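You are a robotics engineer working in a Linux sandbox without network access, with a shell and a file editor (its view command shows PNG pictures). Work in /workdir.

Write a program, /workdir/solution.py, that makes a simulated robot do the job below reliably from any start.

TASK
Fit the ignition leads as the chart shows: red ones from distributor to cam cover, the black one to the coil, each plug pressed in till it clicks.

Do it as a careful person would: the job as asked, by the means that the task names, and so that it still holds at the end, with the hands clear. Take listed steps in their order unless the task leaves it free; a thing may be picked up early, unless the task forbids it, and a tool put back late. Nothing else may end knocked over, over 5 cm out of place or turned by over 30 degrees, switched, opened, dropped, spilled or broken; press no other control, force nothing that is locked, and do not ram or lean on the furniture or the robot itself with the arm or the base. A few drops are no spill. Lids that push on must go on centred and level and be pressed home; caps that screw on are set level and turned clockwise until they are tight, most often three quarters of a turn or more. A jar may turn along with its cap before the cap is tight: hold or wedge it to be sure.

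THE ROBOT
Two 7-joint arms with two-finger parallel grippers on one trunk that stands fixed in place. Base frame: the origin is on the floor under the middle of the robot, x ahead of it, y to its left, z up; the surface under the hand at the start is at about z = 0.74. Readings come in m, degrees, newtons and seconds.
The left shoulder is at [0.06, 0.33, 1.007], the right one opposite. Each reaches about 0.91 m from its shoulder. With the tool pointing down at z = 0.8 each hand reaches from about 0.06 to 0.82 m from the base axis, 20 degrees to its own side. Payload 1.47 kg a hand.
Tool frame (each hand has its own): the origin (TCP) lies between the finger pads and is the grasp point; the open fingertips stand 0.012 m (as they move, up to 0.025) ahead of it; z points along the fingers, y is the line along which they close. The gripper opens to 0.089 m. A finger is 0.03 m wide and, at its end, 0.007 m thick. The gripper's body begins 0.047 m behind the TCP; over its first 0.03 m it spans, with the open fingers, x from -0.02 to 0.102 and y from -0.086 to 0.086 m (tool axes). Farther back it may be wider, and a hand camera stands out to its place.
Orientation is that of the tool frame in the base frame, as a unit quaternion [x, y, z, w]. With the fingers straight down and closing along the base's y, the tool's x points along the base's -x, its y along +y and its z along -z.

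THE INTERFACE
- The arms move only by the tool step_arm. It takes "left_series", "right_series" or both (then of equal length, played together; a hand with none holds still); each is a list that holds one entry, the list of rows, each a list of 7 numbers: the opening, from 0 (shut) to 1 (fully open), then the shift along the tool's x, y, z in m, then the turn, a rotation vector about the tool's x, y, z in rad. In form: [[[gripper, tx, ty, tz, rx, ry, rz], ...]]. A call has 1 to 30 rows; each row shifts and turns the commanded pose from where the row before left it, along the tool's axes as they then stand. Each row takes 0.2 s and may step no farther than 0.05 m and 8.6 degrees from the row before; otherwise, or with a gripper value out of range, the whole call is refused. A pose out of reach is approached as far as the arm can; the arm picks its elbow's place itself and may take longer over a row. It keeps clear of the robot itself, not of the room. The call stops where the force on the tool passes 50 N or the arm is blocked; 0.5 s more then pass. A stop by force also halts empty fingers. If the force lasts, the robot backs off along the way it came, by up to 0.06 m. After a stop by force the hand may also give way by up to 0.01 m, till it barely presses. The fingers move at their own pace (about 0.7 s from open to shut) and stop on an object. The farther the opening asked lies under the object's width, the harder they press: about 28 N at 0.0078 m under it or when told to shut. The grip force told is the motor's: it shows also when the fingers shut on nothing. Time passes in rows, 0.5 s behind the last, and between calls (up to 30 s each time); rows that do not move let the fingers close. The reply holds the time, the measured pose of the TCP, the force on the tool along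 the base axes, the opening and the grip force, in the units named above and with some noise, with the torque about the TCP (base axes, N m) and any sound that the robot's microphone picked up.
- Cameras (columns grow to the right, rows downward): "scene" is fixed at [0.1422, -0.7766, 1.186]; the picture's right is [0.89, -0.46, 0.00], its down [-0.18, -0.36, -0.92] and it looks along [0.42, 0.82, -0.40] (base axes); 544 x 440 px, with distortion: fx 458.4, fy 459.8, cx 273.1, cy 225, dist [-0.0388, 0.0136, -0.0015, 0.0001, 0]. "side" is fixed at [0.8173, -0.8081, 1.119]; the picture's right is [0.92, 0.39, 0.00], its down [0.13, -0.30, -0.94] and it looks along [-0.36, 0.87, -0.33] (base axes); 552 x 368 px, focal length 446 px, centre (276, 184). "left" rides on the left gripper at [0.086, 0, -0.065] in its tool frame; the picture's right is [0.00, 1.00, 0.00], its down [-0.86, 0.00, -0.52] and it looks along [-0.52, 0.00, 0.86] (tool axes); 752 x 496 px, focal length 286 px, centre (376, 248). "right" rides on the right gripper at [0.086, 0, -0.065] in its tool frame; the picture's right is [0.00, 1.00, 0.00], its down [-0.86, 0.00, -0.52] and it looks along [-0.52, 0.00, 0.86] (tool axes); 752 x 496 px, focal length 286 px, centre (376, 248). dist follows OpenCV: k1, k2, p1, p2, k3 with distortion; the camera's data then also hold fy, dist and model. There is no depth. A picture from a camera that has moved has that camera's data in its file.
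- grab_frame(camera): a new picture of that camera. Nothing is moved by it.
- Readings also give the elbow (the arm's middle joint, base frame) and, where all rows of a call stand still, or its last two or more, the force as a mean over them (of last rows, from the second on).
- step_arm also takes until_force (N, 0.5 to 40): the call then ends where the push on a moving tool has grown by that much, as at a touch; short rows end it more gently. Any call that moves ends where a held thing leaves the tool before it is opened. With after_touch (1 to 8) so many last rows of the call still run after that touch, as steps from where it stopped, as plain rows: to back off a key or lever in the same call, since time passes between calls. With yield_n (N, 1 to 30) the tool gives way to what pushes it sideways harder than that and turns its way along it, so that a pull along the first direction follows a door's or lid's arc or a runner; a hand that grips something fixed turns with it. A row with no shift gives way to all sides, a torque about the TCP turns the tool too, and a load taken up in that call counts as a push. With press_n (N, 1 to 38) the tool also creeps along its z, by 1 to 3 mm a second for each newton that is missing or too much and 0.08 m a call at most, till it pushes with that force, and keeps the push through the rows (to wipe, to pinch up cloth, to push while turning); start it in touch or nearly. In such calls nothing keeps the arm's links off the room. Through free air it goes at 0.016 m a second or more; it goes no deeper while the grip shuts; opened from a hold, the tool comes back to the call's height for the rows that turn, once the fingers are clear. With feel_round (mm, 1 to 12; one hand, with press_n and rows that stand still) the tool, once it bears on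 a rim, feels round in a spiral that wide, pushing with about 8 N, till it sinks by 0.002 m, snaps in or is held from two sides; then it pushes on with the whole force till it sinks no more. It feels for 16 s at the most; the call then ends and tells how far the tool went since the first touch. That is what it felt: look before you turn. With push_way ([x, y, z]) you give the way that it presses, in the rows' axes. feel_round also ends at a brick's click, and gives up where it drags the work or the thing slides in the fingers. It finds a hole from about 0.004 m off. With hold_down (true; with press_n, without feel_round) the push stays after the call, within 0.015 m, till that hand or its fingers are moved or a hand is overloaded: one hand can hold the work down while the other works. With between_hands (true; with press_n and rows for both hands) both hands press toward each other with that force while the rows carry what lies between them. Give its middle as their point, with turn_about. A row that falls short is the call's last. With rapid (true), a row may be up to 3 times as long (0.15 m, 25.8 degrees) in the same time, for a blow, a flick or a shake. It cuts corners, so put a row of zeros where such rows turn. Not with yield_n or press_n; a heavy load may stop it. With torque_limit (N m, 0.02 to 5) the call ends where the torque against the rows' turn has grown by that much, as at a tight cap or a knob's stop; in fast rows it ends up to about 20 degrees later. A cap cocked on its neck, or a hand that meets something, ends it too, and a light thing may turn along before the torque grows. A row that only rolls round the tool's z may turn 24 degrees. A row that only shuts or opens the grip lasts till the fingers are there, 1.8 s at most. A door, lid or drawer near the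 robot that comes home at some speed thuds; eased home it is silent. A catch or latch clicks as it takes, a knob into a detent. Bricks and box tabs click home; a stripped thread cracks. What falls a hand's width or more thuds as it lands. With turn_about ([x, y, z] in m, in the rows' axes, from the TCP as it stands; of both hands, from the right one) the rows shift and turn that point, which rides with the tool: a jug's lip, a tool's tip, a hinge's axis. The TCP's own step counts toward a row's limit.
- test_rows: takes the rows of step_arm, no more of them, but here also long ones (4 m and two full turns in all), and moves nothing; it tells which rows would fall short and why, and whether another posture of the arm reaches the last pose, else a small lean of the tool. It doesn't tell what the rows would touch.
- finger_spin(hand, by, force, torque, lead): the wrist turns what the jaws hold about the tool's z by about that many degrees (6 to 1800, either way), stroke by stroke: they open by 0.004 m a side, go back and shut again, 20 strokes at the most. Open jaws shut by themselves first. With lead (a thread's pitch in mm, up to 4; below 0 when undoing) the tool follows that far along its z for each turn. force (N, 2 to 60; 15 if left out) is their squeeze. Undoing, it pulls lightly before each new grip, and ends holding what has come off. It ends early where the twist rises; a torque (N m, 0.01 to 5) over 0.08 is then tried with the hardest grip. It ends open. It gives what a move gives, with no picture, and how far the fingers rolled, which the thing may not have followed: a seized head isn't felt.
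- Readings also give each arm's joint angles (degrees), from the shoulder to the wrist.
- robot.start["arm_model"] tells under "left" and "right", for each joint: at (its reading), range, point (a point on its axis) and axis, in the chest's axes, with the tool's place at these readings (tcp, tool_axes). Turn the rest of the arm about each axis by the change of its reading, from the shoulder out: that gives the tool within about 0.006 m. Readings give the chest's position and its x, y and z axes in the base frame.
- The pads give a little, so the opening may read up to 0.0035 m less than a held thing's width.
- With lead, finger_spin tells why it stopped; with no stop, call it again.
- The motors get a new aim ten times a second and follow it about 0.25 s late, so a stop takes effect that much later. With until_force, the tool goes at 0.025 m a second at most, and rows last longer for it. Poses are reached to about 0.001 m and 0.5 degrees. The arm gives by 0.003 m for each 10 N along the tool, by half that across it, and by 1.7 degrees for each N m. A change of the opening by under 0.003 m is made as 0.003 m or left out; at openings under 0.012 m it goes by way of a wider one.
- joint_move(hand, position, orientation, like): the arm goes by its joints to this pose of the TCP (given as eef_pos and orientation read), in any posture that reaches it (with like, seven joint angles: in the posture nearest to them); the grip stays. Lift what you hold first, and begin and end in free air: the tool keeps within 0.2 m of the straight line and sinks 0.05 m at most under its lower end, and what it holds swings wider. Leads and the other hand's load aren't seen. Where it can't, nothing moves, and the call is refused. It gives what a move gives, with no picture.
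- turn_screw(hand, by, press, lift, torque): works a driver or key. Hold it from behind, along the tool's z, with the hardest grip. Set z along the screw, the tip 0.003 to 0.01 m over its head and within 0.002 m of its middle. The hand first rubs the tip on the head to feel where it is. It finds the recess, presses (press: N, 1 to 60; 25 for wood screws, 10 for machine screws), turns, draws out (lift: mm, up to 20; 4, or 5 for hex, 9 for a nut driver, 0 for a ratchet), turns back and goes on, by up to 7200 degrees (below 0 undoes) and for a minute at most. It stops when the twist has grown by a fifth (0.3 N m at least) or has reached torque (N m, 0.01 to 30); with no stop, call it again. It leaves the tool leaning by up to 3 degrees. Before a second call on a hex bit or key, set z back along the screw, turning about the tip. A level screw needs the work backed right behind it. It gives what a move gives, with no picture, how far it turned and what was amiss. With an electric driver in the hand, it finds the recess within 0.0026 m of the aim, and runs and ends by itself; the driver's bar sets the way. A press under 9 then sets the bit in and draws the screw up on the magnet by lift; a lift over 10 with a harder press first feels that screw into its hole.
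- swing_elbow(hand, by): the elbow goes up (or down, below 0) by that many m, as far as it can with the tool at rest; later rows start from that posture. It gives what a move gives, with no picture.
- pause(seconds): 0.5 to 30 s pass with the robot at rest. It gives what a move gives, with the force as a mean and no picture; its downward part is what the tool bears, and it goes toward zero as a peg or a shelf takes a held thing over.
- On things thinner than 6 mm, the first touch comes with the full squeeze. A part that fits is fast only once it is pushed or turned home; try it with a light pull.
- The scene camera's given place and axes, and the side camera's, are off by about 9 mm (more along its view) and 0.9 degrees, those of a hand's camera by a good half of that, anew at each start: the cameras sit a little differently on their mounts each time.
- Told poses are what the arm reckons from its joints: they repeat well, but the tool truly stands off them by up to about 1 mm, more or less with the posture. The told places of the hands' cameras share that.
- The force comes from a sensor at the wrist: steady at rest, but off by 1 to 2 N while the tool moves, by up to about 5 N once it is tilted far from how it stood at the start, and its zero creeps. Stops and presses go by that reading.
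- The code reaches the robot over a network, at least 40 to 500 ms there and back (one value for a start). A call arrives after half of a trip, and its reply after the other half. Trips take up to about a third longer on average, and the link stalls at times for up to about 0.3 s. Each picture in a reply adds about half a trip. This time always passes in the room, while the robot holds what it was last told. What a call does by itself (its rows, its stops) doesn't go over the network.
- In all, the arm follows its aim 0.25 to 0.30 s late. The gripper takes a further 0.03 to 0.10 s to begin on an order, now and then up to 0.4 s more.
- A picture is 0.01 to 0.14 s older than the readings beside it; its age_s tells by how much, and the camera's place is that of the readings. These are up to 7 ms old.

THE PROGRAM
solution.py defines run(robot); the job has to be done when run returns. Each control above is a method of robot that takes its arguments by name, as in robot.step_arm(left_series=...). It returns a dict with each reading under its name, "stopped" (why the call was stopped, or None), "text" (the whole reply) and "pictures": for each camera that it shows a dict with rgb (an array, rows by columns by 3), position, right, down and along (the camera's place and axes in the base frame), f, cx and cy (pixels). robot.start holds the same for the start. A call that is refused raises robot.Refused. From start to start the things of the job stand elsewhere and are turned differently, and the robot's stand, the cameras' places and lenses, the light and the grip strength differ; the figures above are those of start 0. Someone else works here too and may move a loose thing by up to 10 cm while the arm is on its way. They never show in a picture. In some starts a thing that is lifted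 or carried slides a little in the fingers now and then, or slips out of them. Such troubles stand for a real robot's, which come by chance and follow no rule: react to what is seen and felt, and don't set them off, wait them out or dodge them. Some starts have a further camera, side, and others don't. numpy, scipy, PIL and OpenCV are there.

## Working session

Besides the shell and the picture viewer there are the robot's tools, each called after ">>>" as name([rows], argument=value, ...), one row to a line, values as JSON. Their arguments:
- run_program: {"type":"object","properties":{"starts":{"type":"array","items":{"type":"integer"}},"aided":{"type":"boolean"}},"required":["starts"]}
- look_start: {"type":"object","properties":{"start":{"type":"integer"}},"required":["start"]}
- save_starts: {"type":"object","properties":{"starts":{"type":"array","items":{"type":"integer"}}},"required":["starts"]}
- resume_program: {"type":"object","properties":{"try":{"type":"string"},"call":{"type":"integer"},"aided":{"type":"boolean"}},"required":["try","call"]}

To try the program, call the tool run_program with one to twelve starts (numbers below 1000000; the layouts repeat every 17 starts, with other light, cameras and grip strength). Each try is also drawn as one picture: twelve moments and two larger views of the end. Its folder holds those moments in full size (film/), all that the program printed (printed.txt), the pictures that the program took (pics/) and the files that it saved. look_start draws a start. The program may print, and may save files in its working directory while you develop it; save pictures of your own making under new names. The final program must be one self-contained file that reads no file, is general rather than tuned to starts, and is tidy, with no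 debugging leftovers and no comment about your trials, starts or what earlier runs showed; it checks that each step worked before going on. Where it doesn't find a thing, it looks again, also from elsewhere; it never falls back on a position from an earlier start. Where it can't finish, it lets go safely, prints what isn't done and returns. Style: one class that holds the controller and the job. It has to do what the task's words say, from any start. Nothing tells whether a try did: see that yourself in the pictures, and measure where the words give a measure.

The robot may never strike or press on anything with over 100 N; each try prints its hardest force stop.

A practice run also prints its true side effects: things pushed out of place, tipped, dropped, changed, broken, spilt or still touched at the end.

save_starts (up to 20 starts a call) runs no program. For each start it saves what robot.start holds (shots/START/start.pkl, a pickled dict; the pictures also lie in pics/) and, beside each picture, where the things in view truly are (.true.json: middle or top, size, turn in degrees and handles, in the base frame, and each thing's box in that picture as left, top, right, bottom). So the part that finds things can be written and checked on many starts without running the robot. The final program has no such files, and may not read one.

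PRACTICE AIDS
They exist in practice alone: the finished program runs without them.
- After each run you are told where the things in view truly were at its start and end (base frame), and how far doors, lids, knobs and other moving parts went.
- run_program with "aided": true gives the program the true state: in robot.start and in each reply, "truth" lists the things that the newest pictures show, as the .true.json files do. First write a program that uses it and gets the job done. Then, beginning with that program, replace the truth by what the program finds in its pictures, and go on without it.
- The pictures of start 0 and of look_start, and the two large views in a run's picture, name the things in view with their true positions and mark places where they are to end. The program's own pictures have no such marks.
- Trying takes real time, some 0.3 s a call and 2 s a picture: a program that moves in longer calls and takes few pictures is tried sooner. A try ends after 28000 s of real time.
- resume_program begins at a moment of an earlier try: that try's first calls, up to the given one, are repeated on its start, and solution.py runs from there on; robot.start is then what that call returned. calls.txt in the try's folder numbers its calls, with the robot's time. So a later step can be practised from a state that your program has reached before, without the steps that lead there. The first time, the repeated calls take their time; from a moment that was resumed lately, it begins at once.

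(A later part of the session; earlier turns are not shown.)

```bash
cd /workdir; cut -c1-230 runs/011_start10/log.txt | grep -v "pic " | head -150
```

```text
[12 t=18] calib left 5 [ 2.5207  2.2749  9.1159 -3.594  -6.9622  3.8119] ['S1', 'S2', 'S3', 'S4', 'T3', 'T4'] cpu 2.5
[21 t=32] calib right 5 [ 2.7569 -0.9494 -6.4063 -3.1571  8.0636 -1.2102] ['C', 'T1', 'T2', 'T3', 'T4', 'coil'] cpu 2.2
[22 t=37] CHECKPOINT survey calls 22
[26 t=40] ends [('red', [0.467, -0.251], 0.0), ('red', [0.525, -0.277], 0.0), ('red', [0.609, -0.255], 0.0), ('black', [0.571, -0.227], 0.0), ('red', [0.391, -0.217], 0.7)]
   [31 t=47.2] step_arm stopped in row 7 (right hand): the force on the tool changed by as much as was asked; the commanded pose now lies on the row's line, as far along as the tool got ["stopped in row 7 (right hand): the force o
[33 t=49] take right red [ 0.3907 -0.217   0.748 ] (array([ 0.3916, -0.2158,  0.748 ]), array([-0.0093, -1.    , -0.0011]), np.float64(0.012), array([ 0.3917, -0.2021,  0.7659]), 0.67) opening 0.0163
[36 t=59] let go right [ 0.2763 -1.0004  0.7729] opening 0.0163
[41 t=65] ends [('red', [0.525, -0.277], 0.0), ('red', [0.609, -0.255], 0.0), ('red', [0.469, -0.251], 0.0), ('black', [0.569, -0.227], 0.0)]
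   [46 t=73.1] step_arm stopped in row 7 (right hand): the force on the tool changed by as much as was asked; the commanded pose now lies on the row's line, as far along as the tool got ["stopped in row 7 (right hand): the force o
[48 t=75] take right red [ 0.4687 -0.251   0.748 ] (array([ 0.4681, -0.2501,  0.748 ]), array([ 0.0018, -1.    , -0.0004]), np.float64(0.013), array([ 0.4677, -0.2297,  0.7699]), 0.0) opening 0.0163
[51 t=85] let go right [ 0.3125 -1.0604  0.7744] opening 0.0163
[56 t=91] ends [('red', [0.525, -0.277], 0.0), ('red', [0.609, -0.255], 0.0), ('black', [0.569, -0.227], 0.0)]
   [63 t=99.8] step_arm stopped in row 7 (right hand): the force on the tool changed by as much as was asked; the commanded pose now lies on the row's line, as far along as the tool got ["stopped in row 7 (right hand): the force o
[65 t=102] take right red [ 0.5253 -0.2769  0.748 ] (array([ 0.5262, -0.2765,  0.748 ]), array([-0.0597, -0.9982, -0.0004]), np.float64(0.012), array([ 0.5271, -0.2561,  0.7701]), 0.0) opening 0.0163
[68 t=111] let go right [ 0.3559 -1.0598  0.7725] opening 0.0163
[73 t=117] ends [('red', [0.609, -0.255], 0.0), ('black', [0.571, -0.227], 0.0)]
   [81 t=126.9] step_arm stopped in row 7 (right hand): the force on the tool changed by as much as was asked; the commanded pose now lies on the row's line, as far along as the tool got ["stopped in row 7 (right hand): the force 
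[83 t=129] take right black [ 0.5713 -0.2269  0.748 ] (array([ 0.5696, -0.2268,  0.748 ]), array([-0.0905, -0.9959,  0.0004]), np.float64(0.021), array([ 0.5715, -0.2058,  0.7699]), 0.0) opening 0.0163
   [86 t=140.1] step_arm stopped in row 4 (right hand): the force on the tool changed by as much as was asked; the commanded pose now lies on the row's line, as far along as the tool got ["stopped in row 4 (right hand): the force 
[86 t=140] let go right [ 0.4057 -1.0594  0.7699] opening 0.0163
[91 t=147] ends [('red', [0.609, -0.255], 0.0)]
   [99 t=156.8] step_arm stopped in row 7 (right hand): the force on the tool changed by as much as was asked; the commanded pose now lies on the row's line, as far along as the tool got ["stopped in row 7 (right hand): the force 
[101 t=159] take right red [ 0.6087 -0.255   0.748 ] (array([ 0.6079, -0.2546,  0.748 ]), array([ 0.007 , -1.    , -0.0003]), np.float64(0.011), array([ 0.6077, -0.2342,  0.7699]), 0.0) opening 0.0163
[104 t=168] let go right [ 0.4493 -1.0613  0.7749] opening 0.0163
[109 t=174] ends []
[109 t=174] CHECKPOINT parked calls 109
[117 t=180] head right [ 0.4874 -0.4553  0.748 ] [0.2079 0.9781 0.    ]
   [124 t=190.1] step_arm stopped in row 7 (right hand): the force on the tool changed by as much as was asked; the commanded pose now lies on the row's line, as far along as the tool got ["stopped in row 7 (right hand): the force
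[126 t=192] take right red [ 0.4874 -0.4553  0.748 ] (array([ 0.4842, -0.4552,  0.748 ]), array([ 0.1189,  0.9929, -0.0005]), np.float64(0.014), array([ 0.4821, -0.4756,  0.7697]), 0.0) opening 0.0163
[128 t=198] let go right [0.5013 0.0403 0.7718] opening 0.0163
[134 t=205] head left [0.5007 0.059  0.748 ] [0. 1. 0.]
   [139 t=211.9] step_arm stopped in row 7 (left hand): the force on the tool changed by as much as was asked; the commanded pose now lies on the row's line, as far along as the tool got ["stopped in row 7 (left hand): the force o
[141 t=214] take left red [0.5007 0.059  0.748 ] (array([0.502 , 0.0599, 0.748 ]), array([ 0.0141,  0.9999, -0.0005]), np.float64(0.012), array([0.5014, 0.0397, 0.7696]), 0.0) opening 0.0163
[143 t=218] let go left [0.5001 0.3445 0.7719] opening 0.0163
[149 t=226] head left [0.5007 0.369  0.748 ] [0. 1. 0.]
[153 t=231] tails [(array([ 0.4753, -0.2649,  0.748 ]), array([-0.1045, -0.9945,  0.    ]))]
   [158 t=239.0] step_arm stopped in row 7 (right hand): the force on the tool changed by as much as was asked; the commanded pose now lies on the row's line, as far along as the tool got ["stopped in row 7 (right hand): the force
[160 t=241] take right red [ 0.4753 -0.2649  0.748 ] (array([ 0.4756, -0.2636,  0.748 ]), array([-0.0513, -0.9987, -0.0005]), np.float64(0.012), array([ 0.4774, -0.2339,  0.7671]), 0) opening 0.0163
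[174 t=258] probe 0 0 [ 0.238   0.3745 -8.6893] [-0.5 -1.2  5.5]
[175 t=259]   press 9.2 [-2.8  0.   6.9] 0
[176 t=260]   press 9.3 [-2.1 -0.8  7.8] 0
[177 t=261]   press 10.0 [-1.8 -0.2 10.8] 0
[178 t=261]   press 10.5 [-1.3 -1.6 12.4] 0
[179 t=262]   press 11.0 [-1.7 -2.1 15. ] 0
   [180 t=262.9] step_arm None ['heard: snap']
[180 t=263]   press 13.9 [-0.2  0.4 10.1] 1
[181 t=264]   press 15.0 [-0.6  0.3 11.7] 1
[182 t=264]   press 15.1 [-1.2 -0.6 14.8] 1
[183 t=265]   press 15.1 [-1.9 -1.3 17.4] 1
[187 t=272] CHECKPOINT T1 calls 187
[191 t=273] free end [(array([0.5316, 0.3174, 0.748 ]), array([0.9945, 0.1045, 0.    ]))]
[191 t=273] take left red [0.5316 0.3174 0.748 ] None opening 0.0889
[191 t=273] CHECKPOINT T1 calls 191
[195 t=275] free end [(array([0.5316, 0.3174, 0.748 ]), array([0.9945, 0.1045, 0.    ]))]
[195 t=275] take left red [0.5316 0.3174 0.748 ] None opening 0.0889
[195 t=275] CHECKPOINT T1 calls 195
[199 t=277] free end [(array([0.5316, 0.3174, 0.748 ]), array([0.9945, 0.1045, 0.    ]))]
[199 t=277] take left red [0.5316 0.3174 0.748 ] None opening 0.0889
[199 t=277] CHECKPOINT T1 calls 199
[203 t=279] free end [(array([0.5316, 0.3174, 0.748 ]), array([0.9945, 0.1045, 0.    ]))]
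[203 t=279] take left red [0.5316 0.3174 0.748 ] None opening 0.0889
[203 t=279] CHECKPOINT T1 calls 203
[207 t=281] free end [(array([0.5316, 0.3174, 0.748 ]), array([0.9945, 0.1045, 0.    ]))]
[207 t=281] take left red [0.5316 0.3174 0.748 ] None opening 0.0889
Traceback (most recent call last):
  File "solution.py", line 1140, in run
    F.fit_lead('red', 'T1', 'S1')
    ~~~~~~~~~~^^^^^^^^^^^^^^^^^^^
  File "solution.py", line 1071, in fit_lead
    raise GiveUp(f"the {colour} lead from {first} to {second} is not fitted")
<run_path>.GiveUp: the red lead from T1 to S1 is not fitted
```

```bash
cd /workdir && ls && wc -l src/*.py dev/*.py && cat src/00_head.py src/10_kin.py src/20_move.py
```

```text
__pycache__
build.sh
crop.py
dev
mont.py
pics
runs
shots
solution.py
src
start0
v
  130 src/00_head.py
  123 src/10_kin.py
  132 src/20_move.py
  172 src/30_sockets.py
   54 src/35_survey.py
  151 src/40_leads.py
  130 src/50_drag.py
   90 src/60_insert.py
   90 src/70_job.py
   56 dev/base.py
   18 dev/e1.py
   17 dev/e2.py
   17 dev/e3.py
   22 dev/e4.py
   21 dev/e5.py
   32 dev/kin.py
   31 dev/lib.py
   10 dev/m_a.py
   11 dev/m_survey.py
   17 dev/mont.py
   13 dev/t1.py
   35 dev/t2.py
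   15 dev/t3.py
   14 dev/t4.py
    6 dev/t5.py
   17 dev/t6.py
   16 dev/t7.py
   16 dev/t8.py
   10 dev/t9.py
   40 dev/tri.py
   62 dev/wrap.py
 1568 total
"""Fit five ignition leads with two arms.

Words used throughout:
  plug   shoulder (centre of the boot's front face), axis (toward the pin) and colour
  slant  angle between the fingers and the perpendicular to the plug's axis
  row    the line of cam cover, distributor and coil; the lane is the strip of bench behind it
"""
import itertools
from types import SimpleNamespace as Record

import cv2
import numpy as np
from scipy import ndimage
from scipy.optimize import least_squares
from scipy.spatial.transform import Rotation

UP = np.array([0.0, 0.0, 1.0])
SIDE = {"left": 1, "right": -1}
OTHER = {"left": "right", "right": "left"}

# Gripper and hand camera, in the tool frame.
FULL_OPENING = 0.089
FINGER_TIP = 0.0245
FINGER_HALF_WIDTH = 0.015
CAMERA_PLACE = np.array([0.086, 0.0, -0.065])
CAMERA_AXES = Rotation.from_matrix([[0, -0.857, -0.515], [1, 0, 0], [0, -0.515, 0.857]]).as_matrix()

# Sizes of the parts.
BENCH = 0.74
SOCKET_HEIGHT = 0.10
TOWER_CIRCLE = 0.031
COVER_PITCH = 0.08
PIN_LENGTH, PIN_RADIUS = 0.014, 0.0035
BOOT_LENGTH, BOOT_RADIUS, BOOT_STRAIGHT, BOOT_END_RADIUS = 0.036, 0.008, 0.024, 0.0052
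CORD_RADIUS = 0.0035
LEAD_LENGTH = {"red": 0.625, "black": 0.365}
CHART_WIDTH, CHART_HEIGHT = 0.42, 0.33

DRAG_HEIGHT = 0.022

# The chart: seen from above, the towers follow the yellow band clockwise in this order.
FIRING_ORDER = (1, 3, 4, 2)


class GiveUp(Exception):
    """The job can't be taken any further."""


def unit(v):
    v = np.asarray(v, float)
    return v / np.linalg.norm(v, axis=-1, keepdims=True)


def turn(vector):
    """Rotation matrix of a rotation vector."""
    return cv2.Rodrigues(np.asarray(vector, float))[0]


def turn_vector(matrix):
    return cv2.Rodrigues(np.ascontiguousarray(matrix))[0].ravel()


def heading(degrees):
    """Level unit vector at that angle from the base's x."""
    angle = np.radians(degrees)
    return np.stack([np.cos(angle), np.sin(angle), np.zeros_like(angle)], -1)


def box_distance(points, centre, half):
    over = np.abs(points - centre) - half
    return np.linalg.norm(np.maximum(over, 0), axis=-1) + np.minimum(over.max(-1), 0)


def post_distance(points, top, radius):
    """Distance to an upright cylinder that stands on the bench."""
    over = np.stack([np.linalg.norm(points[..., :2] - top[:2], axis=-1) - radius, points[..., 2] - top[2]], -1)
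    return np.linalg.norm(np.maximum(over, 0), axis=-1) + np.minimum(over.max(-1), 0)


def plane_grid(x_range, y_range, z, step):
    x, y = np.meshgrid(np.arange(*x_range, step), np.arange(*y_range, step), indexing="ij")
    return np.stack([x, y, np.full_like(x, z)], -1)


def project(view, points):
    local = (np.asarray(points) - view.place) @ view.axes
    return view.centre + view.f * local[..., :2] / np.maximum(local[..., 2:], 1e-3)


def sample(view, image, points, outside=0.0):
    """Values of an image of that view where the points in space appear."""
    pixels = project(view, points).astype(np.float32)
    flat = pixels.reshape(-1, 2)
    flat = np.vstack([flat, np.zeros((-len(flat) % 1024, 2), np.float32)]).reshape(-1, 1024, 2)
    values = cv2.remap(image, flat, None, cv2.INTER_LINEAR, borderValue=(outside,) * 4)
    values = values.reshape(-1, *image.shape[2:])[:pixels.size // 2]
    return values.reshape(pixels.shape[:-1] + image.shape[2:])


def look_pose(eye, target, fingers_side):
    """Tool pose that puts its camera at eye, facing target, with the fingers to that side of the picture."""
    along = unit(np.subtract(target, eye))
    down = unit(fingers_side - along * np.dot(along, fingers_side))
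    axes = np.column_stack([np.cross(down, along), down, along]) @ CAMERA_AXES.T
    return eye - axes @ CAMERA_PLACE, axes


def grip_axes(axis, back, slant):
    """Tool axes for a plug along axis, with the hand on its back side and the camera toward the pin."""
    back = unit(back - axis * np.dot(axis, back))
    sin, cos = np.sin(np.radians(slant)), np.cos(np.radians(slant))
    x, z = axis * cos + back * sin, axis * sin - back * cos
    return np.column_stack([x, np.cross(z, x), z])


class LeadFitter:
    def __init__(self, robot):
        self.robot = robot
        self.state = robot.start
        self.arms = {hand: self.arm_model(hand) for hand in SIDE}
        self.opening = {hand: min(self.state[hand + "_opening"], FULL_OPENING) for hand in SIDE}
        self.aim = {hand: self.pose(hand) for hand in SIDE}
        self.camera_error = {hand: np.zeros(6) for hand in SIDE}
        self.sockets = {}
        self.sockets_by = {}
        self.wood = {hand: (0.08, 0.14) for hand in SIDE}
        self.chart = None
        self.fitted = {}
        self.clicks = 0

    # ------------------------------------------------------------------ arm model and clearance

    def arm_model(self, hand):
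        model = self.state["arm_model"][hand]
        axes, origin = np.array(self.state["chest axes"]).T, np.array(self.state["chest position"])
        return Record(at=np.radians(model["at"]), limits=np.radians(model["range"]),
                      points=np.array(model["point"]) @ axes.T + origin,
                      axes=unit(np.array(model["axis"]) @ axes.T), tcp=axes @ model["tcp"] + origin,
                      tool=Rotation.from_matrix(axes @ np.array(model["tool_axes"]).T).as_matrix())

    def forward(self, hand, joints):
        """Tool place and axes, and each joint's point and axis."""
        arm = self.arms[hand]
        rotation, shift = np.eye(3), np.zeros(3)
        points, axes = np.empty((7, 3)), np.empty((7, 3))
        for i in range(7):
            points[i], axes[i] = rotation @ arm.points[i] + shift, rotation @ arm.axes[i]
            rotation = rotation @ turn(arm.axes[i] * (joints[i] - arm.at[i]))
            shift = points[i] - rotation @ arm.points[i]
        return rotation @ arm.tcp + shift, rotation @ arm.tool, points, axes

    def inverse(self, hand, place, axes, joints):
        """Joint angles near the given ones that reach the pose with the elbow up and not stretched, or None."""
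        low, high = (self.arms[hand].limits + np.radians([10, -10])).T
        low[3] = np.radians(38)
        joints = np.clip(joints, low, high)
        for _ in range(40):
            at, tool, points, turns = self.forward(hand, joints)
            error = np.r_[place - at, 0.25 * turn_vector(axes @ tool.T)]
            if np.linalg.norm(error) < 5e-4:
                return joints
            jacobian = np.vstack([np.cross(turns, at - points).T, 0.25 * turns.T])
            jacobian[:, 2] *= 0.3
            step = jacobian.T @ np.linalg.solve(jacobian @ jacobian.T + 1e-4 * np.eye(6), error)
            step[2] *= 0.3
            joints = np.clip(joints + step * min(1.0, 0.5 / np.abs(step).max()), low, high)
        return None

    def posture(self, hand, place, axes):
        """The upright posture in which all of the job is done, for that pose, or None."""
        shoulder = self.arms[hand].points[0]
        wrist = place - 0.25 * axes[:, 2] - shoulder
        if np.linalg.norm(wrist) > 0.73:
            return None
        joints = np.radians([0.0, 15, 0, 100, 0, 95, 0])
        joints[0] = np.arctan2(wrist[1], wrist[0]) * np.sign(self.arms[hand].axes[0][2])
        _, tool, _, turns = self.forward(hand, joints)
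        swing = turn(np.cross(tool[:, 2], axes[:, 2])) @ tool[:, 0]
        joints[6] = np.arctan2(np.cross(swing, axes[:, 0]) @ axes[:, 2], swing @ axes[:, 0])
        joints[6] *= np.sign(turns[6] @ tool[:, 2])
        joints = self.inverse(hand, place, axes, joints)
        if joints is None or abs(joints[2]) > np.radians(45) or abs(joints[4]) > np.radians(110):
            return None
        return joints

    @staticmethod
    def hand_shape(opening):
        """Spheres (x, y, z, radius) in the tool frame that stand for the gripper; the first 8 are the fingertips."""
        inner, tip = opening / 2, FINGER_TIP - 1.6 * opening ** 2 + 0.0004
        knuckle = 0.046 + 0.37 * opening
        half = [(x, inner + y, tip, 0.0) for x in (-FINGER_HALF_WIDTH, FINGER_HALF_WIDTH) for y in (0.0, 0.006)]
        half += [(x, inner + 0.007, z, 0.0) for x in (-FINGER_HALF_WIDTH, FINGER_HALF_WIDTH) for z in (0.01, -0.012)]
        half += [(0, inner + 0.005, 0.006, 0.009), (0, inner + 0.008, -0.018, 0.01),
                 (0, (inner + 0.008 + knuckle) / 2, -0.031, 0.009), (0, knuckle, -0.044, 0.009),
                 (0, 0.032, -0.068, 0.025), (0, 0.025, -0.105, 0.032), (0, 0.012, -0.145, 0.039)]
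        spheres = [(x, sign * y, z, r) for x, y, z, r in half for sign in (-1, 1)]
        spheres += [(0, 0, -0.068, 0.025), (0, 0, -0.19, 0.042), (0, 0, -0.245, 0.048), (-0.046, 0, -0.095, 0.017),
                    (-0.046, 0, -0.113, 0.017), (0.097, 0, -0.084, 0.022), (0.062, 0, -0.11, 0.01)]
        return np.array(spheres)

    def fixtures(self):
        """The cam cover, the feet of distributor and coil as boxes (middle, half sizes), and the rest as posts."""
        cover, towers, coil = (self.sockets["S1"] + self.sockets["S4"]) / 2, self.sockets["C"], self.sockets["coil"]
        boxes = [(cover - (0.008, 0, 0.058), (0.057, 0.167, 0.05)), (cover - (0.008, 0, 0.086), (0.067, 0.177, 0.014)),
                 (towers - 0.096 * UP, (0.038, 0.065, 0.004)), (coil - 0.096 * UP, (0.03, 0.048, 0.004))]
        posts = [(towers - 0.018 * UP, 0.046), (coil - 0.018 * UP, 0.026)]
        posts += [(top, 0.016 if name[0] == "S" else 0.0095) for name, top in self.sockets.items()]
        posts += [(self.sockets[name] + BOOT_LENGTH * UP, BOOT_RADIUS) for name in self.fitted]
        return boxes, posts

    def room_distance(self, points):
        """Distance from points to the fixtures, the chart and the wall beside the cam cover."""
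        if not self.sockets:
            return np.full(len(points), 1.0)
        boxes, posts = self.fixtures()
        wall = self.sockets["S1"][1] + 0.205
        parts = [box_distance(points, *box) for box in boxes] + [post_distance(points, *post) for post in posts]
        parts += [wall - points[:, 1], box_distance(points, (0.3, wall, 1.01), (1.0, 0.05, 0.025))]
        if self.chart is not None:
            parts.append(self.chart_distance(points))
        return np.min(parts, axis=0)

    def chart_distance(self, points):
        """The chart leans back from the front edge of its foot."""
        chart = self.chart
        offset = points - chart.middle
        ahead = offset @ chart.facing + 0.3 * np.maximum(offset[:, 2] - 0.06, 0)
        beside = np.abs(offset @ np.cross(UP, chart.facing)) - CHART_WIDTH / 2 - 0.005
        over = np.stack([ahead, beside, offset[:, 2] - CHART_HEIGHT], -1)
        return np.linalg.norm(np.maximum(over, 0), axis=-1) + np.minimum(over.max(-1), 0)

    def hand_clearance(self, place, axes, opening):
        """Least gap between the gripper and the room; the fingers may touch the bench."""
        shape = self.hand_shape(opening)
        points = place + shape[:, :3] @ axes.T
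        gaps = self.room_distance(points) - shape[:, 3]
        body = shape[:, 2] < -0.02
        return min(gaps.min(), (points[body, 2] - shape[body, 3]).min() - BENCH)

    def arm_clearance(self, hand, joints):
        points = self.forward(hand, joints)[2]
        elbow, wrist = points[3], points[4]
        spots = np.array([elbow + (wrist - elbow) * k for k in (0, 0.33, 0.66, 1)])
        gaps = np.minimum(self.room_distance(spots), spots[:, 2] - BENCH)
        return (gaps - (0.08, 0.06, 0.06, 0.06)).min()

    def usable(self, hand, place, axes, opening, gap):
        """The posture for a pose that is in reach and that far clear of the room, or None."""
        if self.hand_clearance(place, axes, opening) < gap:
            return None
        joints = self.posture(hand, place, axes)
        return joints if joints is not None and self.arm_clearance(hand, joints) > 0 else None

    # ------------------------------------------------------------------ motion

    def pose(self, hand):
        return (np.array(self.state[hand + "_eef_pos"]),
                Rotation.from_quat(self.state[hand + "_orientation"]).as_matrix())

    def joints(self, hand):
        return np.radians(self.state[hand + "_joint angles"])

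    def force(self, hand):
        return np.array(self.state[hand + "_force"])

    def take_reply(self, reply):
        self.state = reply
        heard = " ".join(line for line in reply["text"].split("\n") if line.startswith("heard"))
        self.clicks += "snap" in heard or "click" in heard

    @staticmethod
    def between(start, end, step, angle):
        """Poses along the straight way from start to end, at most step m and angle degrees apart."""
        swing = turn_vector(start[1].T @ end[1])
        count = max(np.linalg.norm(end[0] - start[0]) / step, np.degrees(np.linalg.norm(swing)) / angle, 1)
        shares = np.linspace(0, 1, int(np.ceil(count)) + 1)[1:]
        return [(start[0] + (end[0] - start[0]) * k, start[1] @ turn(swing * k)) for k in shares]

    def follow(self, hand, poses, step=0.035, angle=7.0, **options):
        """Run the tool through the poses; False if the robot stopped it on the way."""
        rows, last = [], self.aim[hand]
        for pose in poses:
            for place, axes in self.between(last, pose, step, angle):
                shift, swing = last[1].T @ (place - last[0]), turn_vector(last[1].T @ axes)
                rows.append([self.opening[hand] / FULL_OPENING, *shift.tolist(), *swing.tolist()])
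                last = place, axes
        for first in range(0, len(rows), 30):
            self.take_reply(self.robot.step_arm(**{hand + "_series": [rows[first:first + 30]]}, **options))
            if self.state["stopped"] or "out of reach" in self.state["text"]:
                self.aim[hand] = self.pose(hand)
                return False
        self.aim[hand] = last
        return True

    def shift(self, hand, by, **options):
        place, axes = self.aim[hand]
        return self.follow(hand, [(place + by, axes)], **options)

    def settle(self, hand, place, axes, tolerance=0.0005):
        """Go to a pose and trim what is left between the aim and the reading."""
        self.follow(hand, [(place, axes)], step=0.02)
        for _ in range(3):
            at, tool = self.pose(hand)
            if np.linalg.norm(at - place) < tolerance:
                break
            self.follow(hand, [(self.aim[hand][0] + place - at, axes @ tool.T @ self.aim[hand][1])])
            if np.linalg.norm(self.aim[hand][0] - place) > 0.003:
                break

    def set_opening(self, hand, width):
        self.opening[hand] = width
        self.follow(hand, [self.aim[hand]])
        return self.state[hand + "_opening"]

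    def swing_to(self, hand, place, axes, joints):
        """Joint move, which also puts the elbow back into its upright posture."""
        self.take_reply(self.robot.joint_move(hand=hand, position=place.tolist(), like=np.degrees(joints).tolist(),
                                              orientation=Rotation.from_matrix(axes).as_quat().tolist()))
        self.aim[hand] = self.pose(hand) if self.state["stopped"] else (place, axes)
        return not self.state["stopped"]

    def route_clearance(self, hand, poses):
        """Least gap to the room along a route, or -1 where the arm can't follow it."""
        last, joints, least = self.aim[hand], self.joints(hand), 1.0
        for pose in poses:
            for place, axes in self.between(last, pose, 0.03, 10):
                joints = self.inverse(hand, place, axes, joints)
                if joints is None:
                    return -1.0
                gap = self.hand_clearance(place, axes, self.opening[hand])
                least = min(least, gap, self.arm_clearance(hand, joints) + 0.02)
            last = pose
        return least

    def joint_clearance(self, hand, start, end):
        """Least gap to the room while the arm goes by its joints from one posture to another."""
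        least = 1.0
        for share in np.linspace(0, 1, 14):
            joints = start + (end - start) * share
            place, axes = self.forward(hand, joints)[:2]
            least = min(least, self.hand_clearance(place, axes, self.opening[hand]), place[2] - BENCH - 0.04,
                        self.arm_clearance(hand, joints) + 0.02)
        return least

    def travel(self, hand, place, axes):
        """Take the empty hand to a pose: up, across by the joints, and down. False if that didn't work."""
        best, (here, tool) = None, self.aim[hand]
        for level in (0.0, 0.87, 0.92, 0.97, 1.03, 1.1, 1.18):
            over_here, over_there = (np.r_[p[:2], max(p[2], level)] for p in (here, place))
            start, end = self.inverse(hand, over_here, tool, self.joints(hand)), self.posture(hand, over_there, axes)
            if level == 0:
                start = self.joints(hand)
            if start is None or end is None:
                continue
            gap = min(self.joint_clearance(hand, start, end), 0.03)
            if best is None or gap > best[0] + 0.003:
                best = gap, over_here, over_there, end
            if gap == 0.03:
                break
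        if best is None:
            return False
        _, over_here, over_there, end = best
        if over_here[2] > here[2] and not self.follow(hand, [(over_here, tool)]):
            return False
        try:
            arrived = self.swing_to(hand, over_there, axes, end)
        except self.robot.Refused:
            return False
        return arrived and (over_there[2] == place[2] or self.follow(hand, [(place, axes)]))

    def look(self, hand, eye, target, fingers_side):
        """Picture from there, or None if the hand can't get there."""
        place, axes = look_pose(np.asarray(eye, float), target, np.asarray(fingers_side, float))
        if self.usable(hand, place, axes, self.opening[hand], 0.015) is None or not self.travel(hand, place, axes):
            return None
        return self.picture(hand)

    def look_down(self, hand, x, y, height=0.32):
        """Picture straight down on the bench; the hand stays nearer the robot where it has to."""
        for back in (0.0, 0.05, 0.1, 0.15):
            view = self.look(hand, (x - back, y, BENCH + height), (x - back / 3, y, BENCH), (-1, 0, 0))
            if view is not None:
                return view
        return None
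```

```bash
cd /workdir && cat src/50_drag.py src/60_insert.py src/70_job.py
```

```text
    # ------------------------------------------------------------------ gripping and dragging on the bench

    @staticmethod
    def finger_points(opening):
        """Points in the tool frame that fill the space that the fingers' ends sweep as they shut."""
        beside = np.arange(0.002, opening / 2 + 0.0101, 0.002)
        return np.array(list(itertools.product(np.linspace(-0.017, 0.017, 9), np.r_[beside, -beside], (0.008, 0.016, FINGER_TIP))))

    def clutter(self, views, plug, place, axes, opening):
        """Share of the fingers' way that other leads lie in."""
        points = place + self.finger_points(opening) @ axes.T
        points = points[points[:, 2] < BENCH + 0.013]
        points[:, 2] = BENCH + 0.005
        points = points[np.abs((points - plug.shoulder) @ unit(np.cross(UP, plug.axis))) > plug.radius + 0.004]
        worst = 0.0
        for view in views:
            tints = self.tints(view)
            worst = max(worst, np.mean(sample(view, np.maximum(tints["red"], tints["black"]) * view.free, points) > 0.7))
        return worst

    def plan_drag_grip(self, hand, plug, views, goal=None):
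        """The best grip for moving a lead by that plug or piece of cord; with goal, one that also serves there."""
        options, level = [], unit(plug.axis * (1, 1, 0))
        for slant, yaw, roll, flip, behind in itertools.product((40, 20, 0, 55), (0, -20, 20, -40, 40), (0, -10, 10), (1, -1), (0.014, 0.022)):
            if plug.radius < BOOT_RADIUS and roll:
                continue
            cost = abs(slant - 40) / 60 + (yaw / 30) ** 2 + abs(roll) / 12 + (flip < 0) * 0.8 + (behind > 0.02) * 0.2
            options.append((cost, slant, yaw, roll, flip, behind))
        best = None
        for cost, slant, yaw, roll, flip, behind in sorted(options):
            if best is not None and cost > best.cost:
                break
            way = flip * turn(UP * np.radians(yaw)) @ level
            axes = turn(way * np.radians(roll)) @ grip_axes(way, UP, slant)
            opening = 2 * plug.radius + 0.011 + 0.0004 * abs(yaw)
            place = plug.shoulder - behind * level - way * 0.009 * slant / 55
            place -= np.cross(UP, way) * (axes[:, 2] @ np.cross(UP, way)) * 0.02
            place[2] = BENCH - (self.hand_shape(opening)[:8, :3] @ axes[2]).min()
            if self.usable(hand, place, axes, opening, 0.005) is None:
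                continue
            cost += 12 * self.clutter(views, plug, place, axes, opening)
            grip = Record(place=place, axes=axes, opening=opening, cost=cost)
            if (best is None or cost < best.cost) and self.usable(hand, place + 0.05 * UP, axes, opening + 0.01, 0.004) is not None:
                if goal is None or self.usable(hand, *self.carried(grip, plug, *goal), opening, 0.01) is not None:
                    best = grip
        return best

    @staticmethod
    def carried(grip, plug, shoulder, axis, lift=0.0):
        """Tool pose at which that grip has moved the plug over the bench to a new place and direction."""
        spin = turn(UP * (np.arctan2(axis[1], axis[0]) - np.arctan2(plug.axis[1], plug.axis[0])))
        place = np.r_[shoulder[:2], plug.shoulder[2] + lift] + spin @ (grip.place - plug.shoulder)
        return place, spin @ grip.axes

    def take(self, hand, plug, views, plan):
        """Go to a plug, look at it again from close by and shut the fingers on it. Returns plug and grip, or None."""
        grip = plan(plug, views)
        for _ in range(3):
            if grip is None:
                return None
            self.opening[hand] = grip.opening + 0.01
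            self.set_opening(hand, self.opening[hand])
            if not self.travel(hand, grip.place + 0.05 * UP, grip.axes):
                return None
            view = self.picture(hand)
            seen = self.find_again(view, plug)
            if seen is None:
                return None
            views = [view] + (views if np.linalg.norm(seen.shoulder - plug.shoulder) < 0.008 else [])
            plug, last, grip = seen, grip, plan(seen, views)
            if grip is not None and np.linalg.norm(grip.place - last.place) < 0.012 and np.trace(grip.axes.T @ last.axes) > 2.8:
                break
        else:
            return None
        self.opening[hand] = grip.opening
        self.settle(hand, grip.place + 0.016 * UP, grip.axes)
        self.shift(hand, -0.02 * UP, step=0.003, until_force=3.5)
        if self.pose(hand)[0][2] < grip.place[2] + 0.004:
            self.follow(hand, [(self.pose(hand)[0] + 0.0008 * UP, grip.axes)])
            if self.set_opening(hand, 0.0) > 0.004:
                grip.place = self.pose(hand)[0]
                return plug, grip
        self.let_go(hand, grip.opening)
        return None

    def find_again(self, view, plug):
        """The same plug in a closer view, or None."""
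        if plug.radius < BOOT_RADIUS:
            pieces = self.find_cords(view, plug.shoulder, 0.015)
            return min(pieces, key=lambda piece: np.linalg.norm(piece.shoulder - plug.shoulder), default=None)
        alike = [other for other in self.find_plugs(view, plug.shoulder) if other.colour == plug.colour and other.axis @ plug.axis > 0.5]
        if not alike:
            return None
        return self.fit_plug([view], min(alike, key=lambda other: np.linalg.norm(other.shoulder - plug.shoulder)), 0.0001)

    def let_go(self, hand, opening):
        self.set_opening(hand, opening)
        self.shift(hand, 0.05 * UP)

    def holding(self, hand):
        return self.state[hand + "_opening"] > 0.004

    def drag(self, hand, plug, views, route, must_arrive=False):
        """Pull a lead by a plug along a route of (place, direction), as far as the arm can follow. True if it moved."""
        taken = self.take(hand, plug, views, lambda seen, sights: self.plan_drag_grip(hand, seen, sights, route[-1] if must_arrive else None))
        if taken is None:
            return False
        plug, grip = taken
        poses, joints = [(grip.place + DRAG_HEIGHT * UP, grip.axes)], self.joints(hand)
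        steps = []
        for pose in (self.carried(grip, plug, *stop, DRAG_HEIGHT) for stop in route):
            steps += self.between((steps or poses)[-1], pose, 0.025, 6)
        for place, axes in steps:
            place = self.pushed_clear(place, axes, grip.opening)
            joints = None if place is None else self.inverse(hand, place, axes, joints)
            if joints is None or self.arm_clearance(hand, joints) < 0:
                break
            poses.append((place, axes))
        self.follow(hand, poses, step=0.045, angle=8)
        self.shift(hand, (0.003 - DRAG_HEIGHT) * UP, step=0.006, until_force=4)
        self.let_go(hand, grip.opening + 0.004)
        return len(poses) > 2

    def pushed_clear(self, place, axes, opening):
        """The place, shifted across the lane as little as keeps the hand clear of the room, or None."""
        for aside in (0, 0.01, -0.01, 0.02, -0.02, 0.03, -0.03, 0.045, -0.045):
            if self.hand_clearance(place + (aside, 0, 0), axes, opening) > 0.007:
                return place + (aside, 0, 0)
        return None

    # ------------------------------------------------------------------ fitting one plug

    def plan_fit_grip(self, hand, plug):
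        """A slanted grip on the boot of a lying plug that leaves the pin and the boot's front free."""
        level = unit(plug.axis * (1, 1, 0))
        for slant in (57, 52, 47):
            axes = grip_axes(level, UP, slant)
            corners = np.array([(-FINGER_HALF_WIDTH, 0, FINGER_TIP), (FINGER_HALF_WIDTH, 0, FINGER_TIP)]) @ axes.T
            place = plug.shoulder - level * (corners[1] @ level + 0.0012)
            place[2] = BENCH - corners[0, 2]
            if all(self.usable(hand, place + UP * up, axes, 0.036, 0.008) is not None for up in (0, 0.05)):
                return Record(place=place, axes=axes, opening=0.03, slant=slant)
        return None

    def fit_end(self, hand, plug, views, name):
        """Pick a plug up and press it into the named socket. True once it has clicked."""
        taken = self.take(hand, plug, views, lambda seen, _: self.plan_fit_grip(hand, seen))
        if taken is None:
            return False
        plug, grip = taken
        held = Record(colour=plug.colour, axis=grip.axes.T @ unit(plug.axis * (1, 1, 0)) * (1, 0, 1),
                      shoulder=grip.axes.T @ (np.r_[plug.shoulder[:2], BENCH + BOOT_RADIUS] - grip.place) * (1, 0, 1))
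        held.axis = unit(held.axis)
        self.held = held
        self.tag = "gripped"
        self.picture(hand)
        upright = grip_axes(-UP, np.array([1.0, 0, 0]), grip.slant)
        socket = self.sockets_by[hand][name]
        route = self.plan_carry(hand, grip, held, socket, upright)
        self.follow(hand, route[:1], step=0.02)
        self.tag = "lifted"
        self.picture(hand)
        self.follow(hand, route[1:-1], step=0.025, angle=6)
        self.tag = "upright"
        self.picture(hand)
        self.follow(hand, route[-1:], step=0.025, angle=6)
        self.tag = "over"
        self.picture(hand)
        self.tag = ""
        if not self.holding(hand):
            self.let_go(hand, 0.04)
            return False
        done = self.insert(hand, held, socket, upright)
        if done:
            self.fitted[name] = plug.colour
        self.set_opening(hand, 0.024)
        place = self.aim[hand][0]
        self.follow(hand, [(place + (0.012, 0, 0.012), upright), (place + (0.07, 0, 0.03), upright),
                           (place + (0.11, 0.07 * SIDE[hand], 0.03), upright)], step=0.02)
        return done

    def plan_carry(self, hand, grip, held, socket, upright):
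        """Poses that lift the plug, stand it up over the lane and bring it over the socket."""
        level = unit(grip.axes @ held.axis * (1, 1, 0))
        standing = grip_axes(-UP, level, grip.slant)
        start = grip.place + grip.axes @ held.shoulder
        over = socket + (PIN_LENGTH + 0.045) * UP
        beside = np.r_[socket[0] + 0.09, over[1:]]
        first = np.r_[start[:2] + np.clip(beside[:2] - start[:2], -0.06, 0.06), BENCH + 0.11]
        stops = [(start + 0.03 * UP, grip.axes), (first, standing), (beside, upright), (over, upright)]
        return [(shoulder - axes @ held.shoulder, axes) for shoulder, axes in stops]

    def insert(self, hand, held, socket, axes):
        """Find the hole with light touches round the aim and press the plug home. True if it clicked."""
        level = socket - axes @ (held.shoulder + PIN_LENGTH * held.axis)
        for ahead, aside in ((0, 0), (2.4, 0), (-2.4, 0), (0, 2.2), (0, -2.2), (4.6, 0), (-4.6, 0), (2.6, 2.4), (-2.6, 2.4),
                             (2.6, -2.4), (-2.6, -2.4)):
            self.settle(hand, level + 0.001 * np.array([ahead, aside, 5]), axes)
            self.follow(hand, [self.aim[hand]] * 3)
            idle = self.force(hand)
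            self.shift(hand, -0.016 * UP, step=0.0015, until_force=7)
            self.log("probe", ahead, aside, (self.pose(hand)[0] - level) * 1000, self.force(hand) - idle)
            if level[2] - self.pose(hand)[0][2] > 0.0033:
                return self.press_home(hand, level[2], idle)
            self.follow(hand, [(self.pose(hand)[0] + 0.006 * UP, axes)])
        return False

    def press_home(self, hand, level, idle):
        """Press straight down in short steps, easing off any side load, till the click and a firm seat."""
        clicks = self.clicks
        self.follow(hand, [(self.pose(hand)[0] - 0.003 * UP, self.aim[hand][1])])
        for _ in range(24):
            load, depth = self.force(hand) - idle, level - self.pose(hand)[0][2]
            self.log("  press", round(depth * 1000, 1), load, self.clicks - clicks)
            if load[2] > (16 if self.clicks > clicks else 33) or depth > PIN_LENGTH + 0.007:
                break
            self.shift(hand, np.r_[np.clip(0.0002 * load[:2], -0.001, 0.001), -0.0015])
        self.follow(hand, [(self.pose(hand)[0] + 0.0005 * UP, self.aim[hand][1])])
        return self.clicks > clicks

    # ------------------------------------------------------------------ the job

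    def lane(self, y):
        """A place on the line behind the row along which a lead is laid out before it is fitted."""
        row = self.sockets["C"][0]
        return np.array([min(row + 0.18, max(row + 0.15, 0.6)), y, BENCH + BOOT_RADIUS])

    def scan(self, hand, y, x=None):
        """Look down on the lane at y; returns the views and the plugs seen."""
        self.set_opening(hand, FULL_OPENING)
        view = self.look_down(hand, self.sockets["C"][0] + 0.15 if x is None else x, y)
        if view is None:
            return [], []
        return [view], self.find_plugs(view)

    def park_leads(self):
        """Pull the leads out of their heap one by one, and lay them side by side on the free bench to the right."""
        row, parked = self.sockets["C"][0], 0
        left = self.picture("left")
        for _ in range(16):
            views, plugs = self.scan("right", -0.25)
            if self.chart is None:
                self.find_chart(views + [left])
            ends = [plug for plug in plugs if plug.axis[1] < 0.3 and plug.shoulder[1] > -0.6]
            grips = [(self.plan_drag_grip("right", plug, views), plug) for plug in ends]
            self.log("ends", [(plug.colour, plug.shoulder[:2].round(3).tolist(), grip and round(grip.cost, 1)) for grip, plug in grips])
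            grips = [(grip.cost + 12 * plug.shoulder[0], plug) for grip, plug in grips if grip is not None]
            if not grips:
                return
            plug = min(grips, key=lambda pair: pair[0])[1]
            x = max(row - 0.07, 0.27) + 0.045 * (parked % 5)
            gate = np.array([np.clip(plug.shoulder[0], row + 0.1, row + 0.2), min(plug.shoulder[1], self.sockets["coil"][1]) - 0.15, 0])
            end = np.array([x, -1.08, 0])
            parked += self.drag("right", plug, views, [(gate, heading(-90)), ((gate + 3 * end) / 4 - (0.02, 0, 0), heading(-85)), (end, heading(-80))])

    def lay_out(self, colour):
        """Bring a lead of that colour into the lane; returns its right plug, ready to be picked, and the views of it."""
        goal = self.sockets["C"][1] + (0.37 if colour == "red" else 0.03)
        for _ in range(10):
            views, plugs = self.scan("left", 0.2)
            hand, heads = "left", [plug for plug in plugs if plug.colour == colour and plug.axis[1] > 0 and plug.shoulder[1] > -0.12]
            if not heads or colour == "black":
                self.rest("left")
                for y in (-0.25, -0.6):
                    views, plugs = self.scan("right", y, self.sockets["C"][0] + (0.15 if y > -0.4 else 0.03))
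                    hand, heads = "right", [plug for plug in plugs if plug.colour == colour and plug.axis[1] > 0]
                    if heads:
                        break
            if not heads:
                continue
            head = max(heads, key=lambda plug: plug.shoulder[1] + plug.shoulder[0])
            self.log("head", hand, head.shoulder, head.axis)
            if head.shoulder[1] < goal - 0.05:
                stop = min(goal, 0.06) if hand == "right" else goal
                route = [(self.lane(max(head.shoulder[1] + 0.05, -0.32)), heading(80)), (self.lane(stop), heading(90))]
                self.drag(hand, head, views, route, must_arrive=hand == "left")
                self.rest(hand)
                continue
            self.rest("left")
            views, plugs = self.scan("right", head.shoulder[1] - LEAD_LENGTH[colour])
            tails = [plug for plug in plugs if plug.colour == colour and plug.axis[1] < 0
                     and abs(np.linalg.norm(plug.shoulder - head.shoulder) - LEAD_LENGTH[colour]) < 0.1]
            self.log("tails", [(plug.shoulder, plug.axis) for plug in tails])
            if tails:
                if self.plan_fit_grip("right", tails[0]) is not None:
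                    return tails[0], views
                self.drag("right", tails[0], views, [(self.lane(goal - LEAD_LENGTH[colour] - 0.02), heading(-90))])
            self.rest("right")
        raise GiveUp(f"no {colour} lead could be laid out")

    def fit_lead(self, colour, first, second):
        for _ in range(5):
            if first not in self.fitted:
                self.fit_end("right", *self.lay_out(colour), first)
                self.rest("right")
            if first in self.fitted:
                self.save(first)
                self.shot("scene", first)
                if colour == "black":
                    return
                views, plugs = self.scan("left", 0.3)
                plugs = [plug for plug in plugs if plug.colour == colour]
                self.log("free end", [(plug.shoulder, plug.axis) for plug in plugs])
                if plugs and self.fit_end("left", plugs[0], views, second):
                    self.rest("left")
                    self.save(second)
                    self.shot("scene", second)
                    return
        raise GiveUp(f"the {colour} lead from {first} to {second} is not fitted")
```

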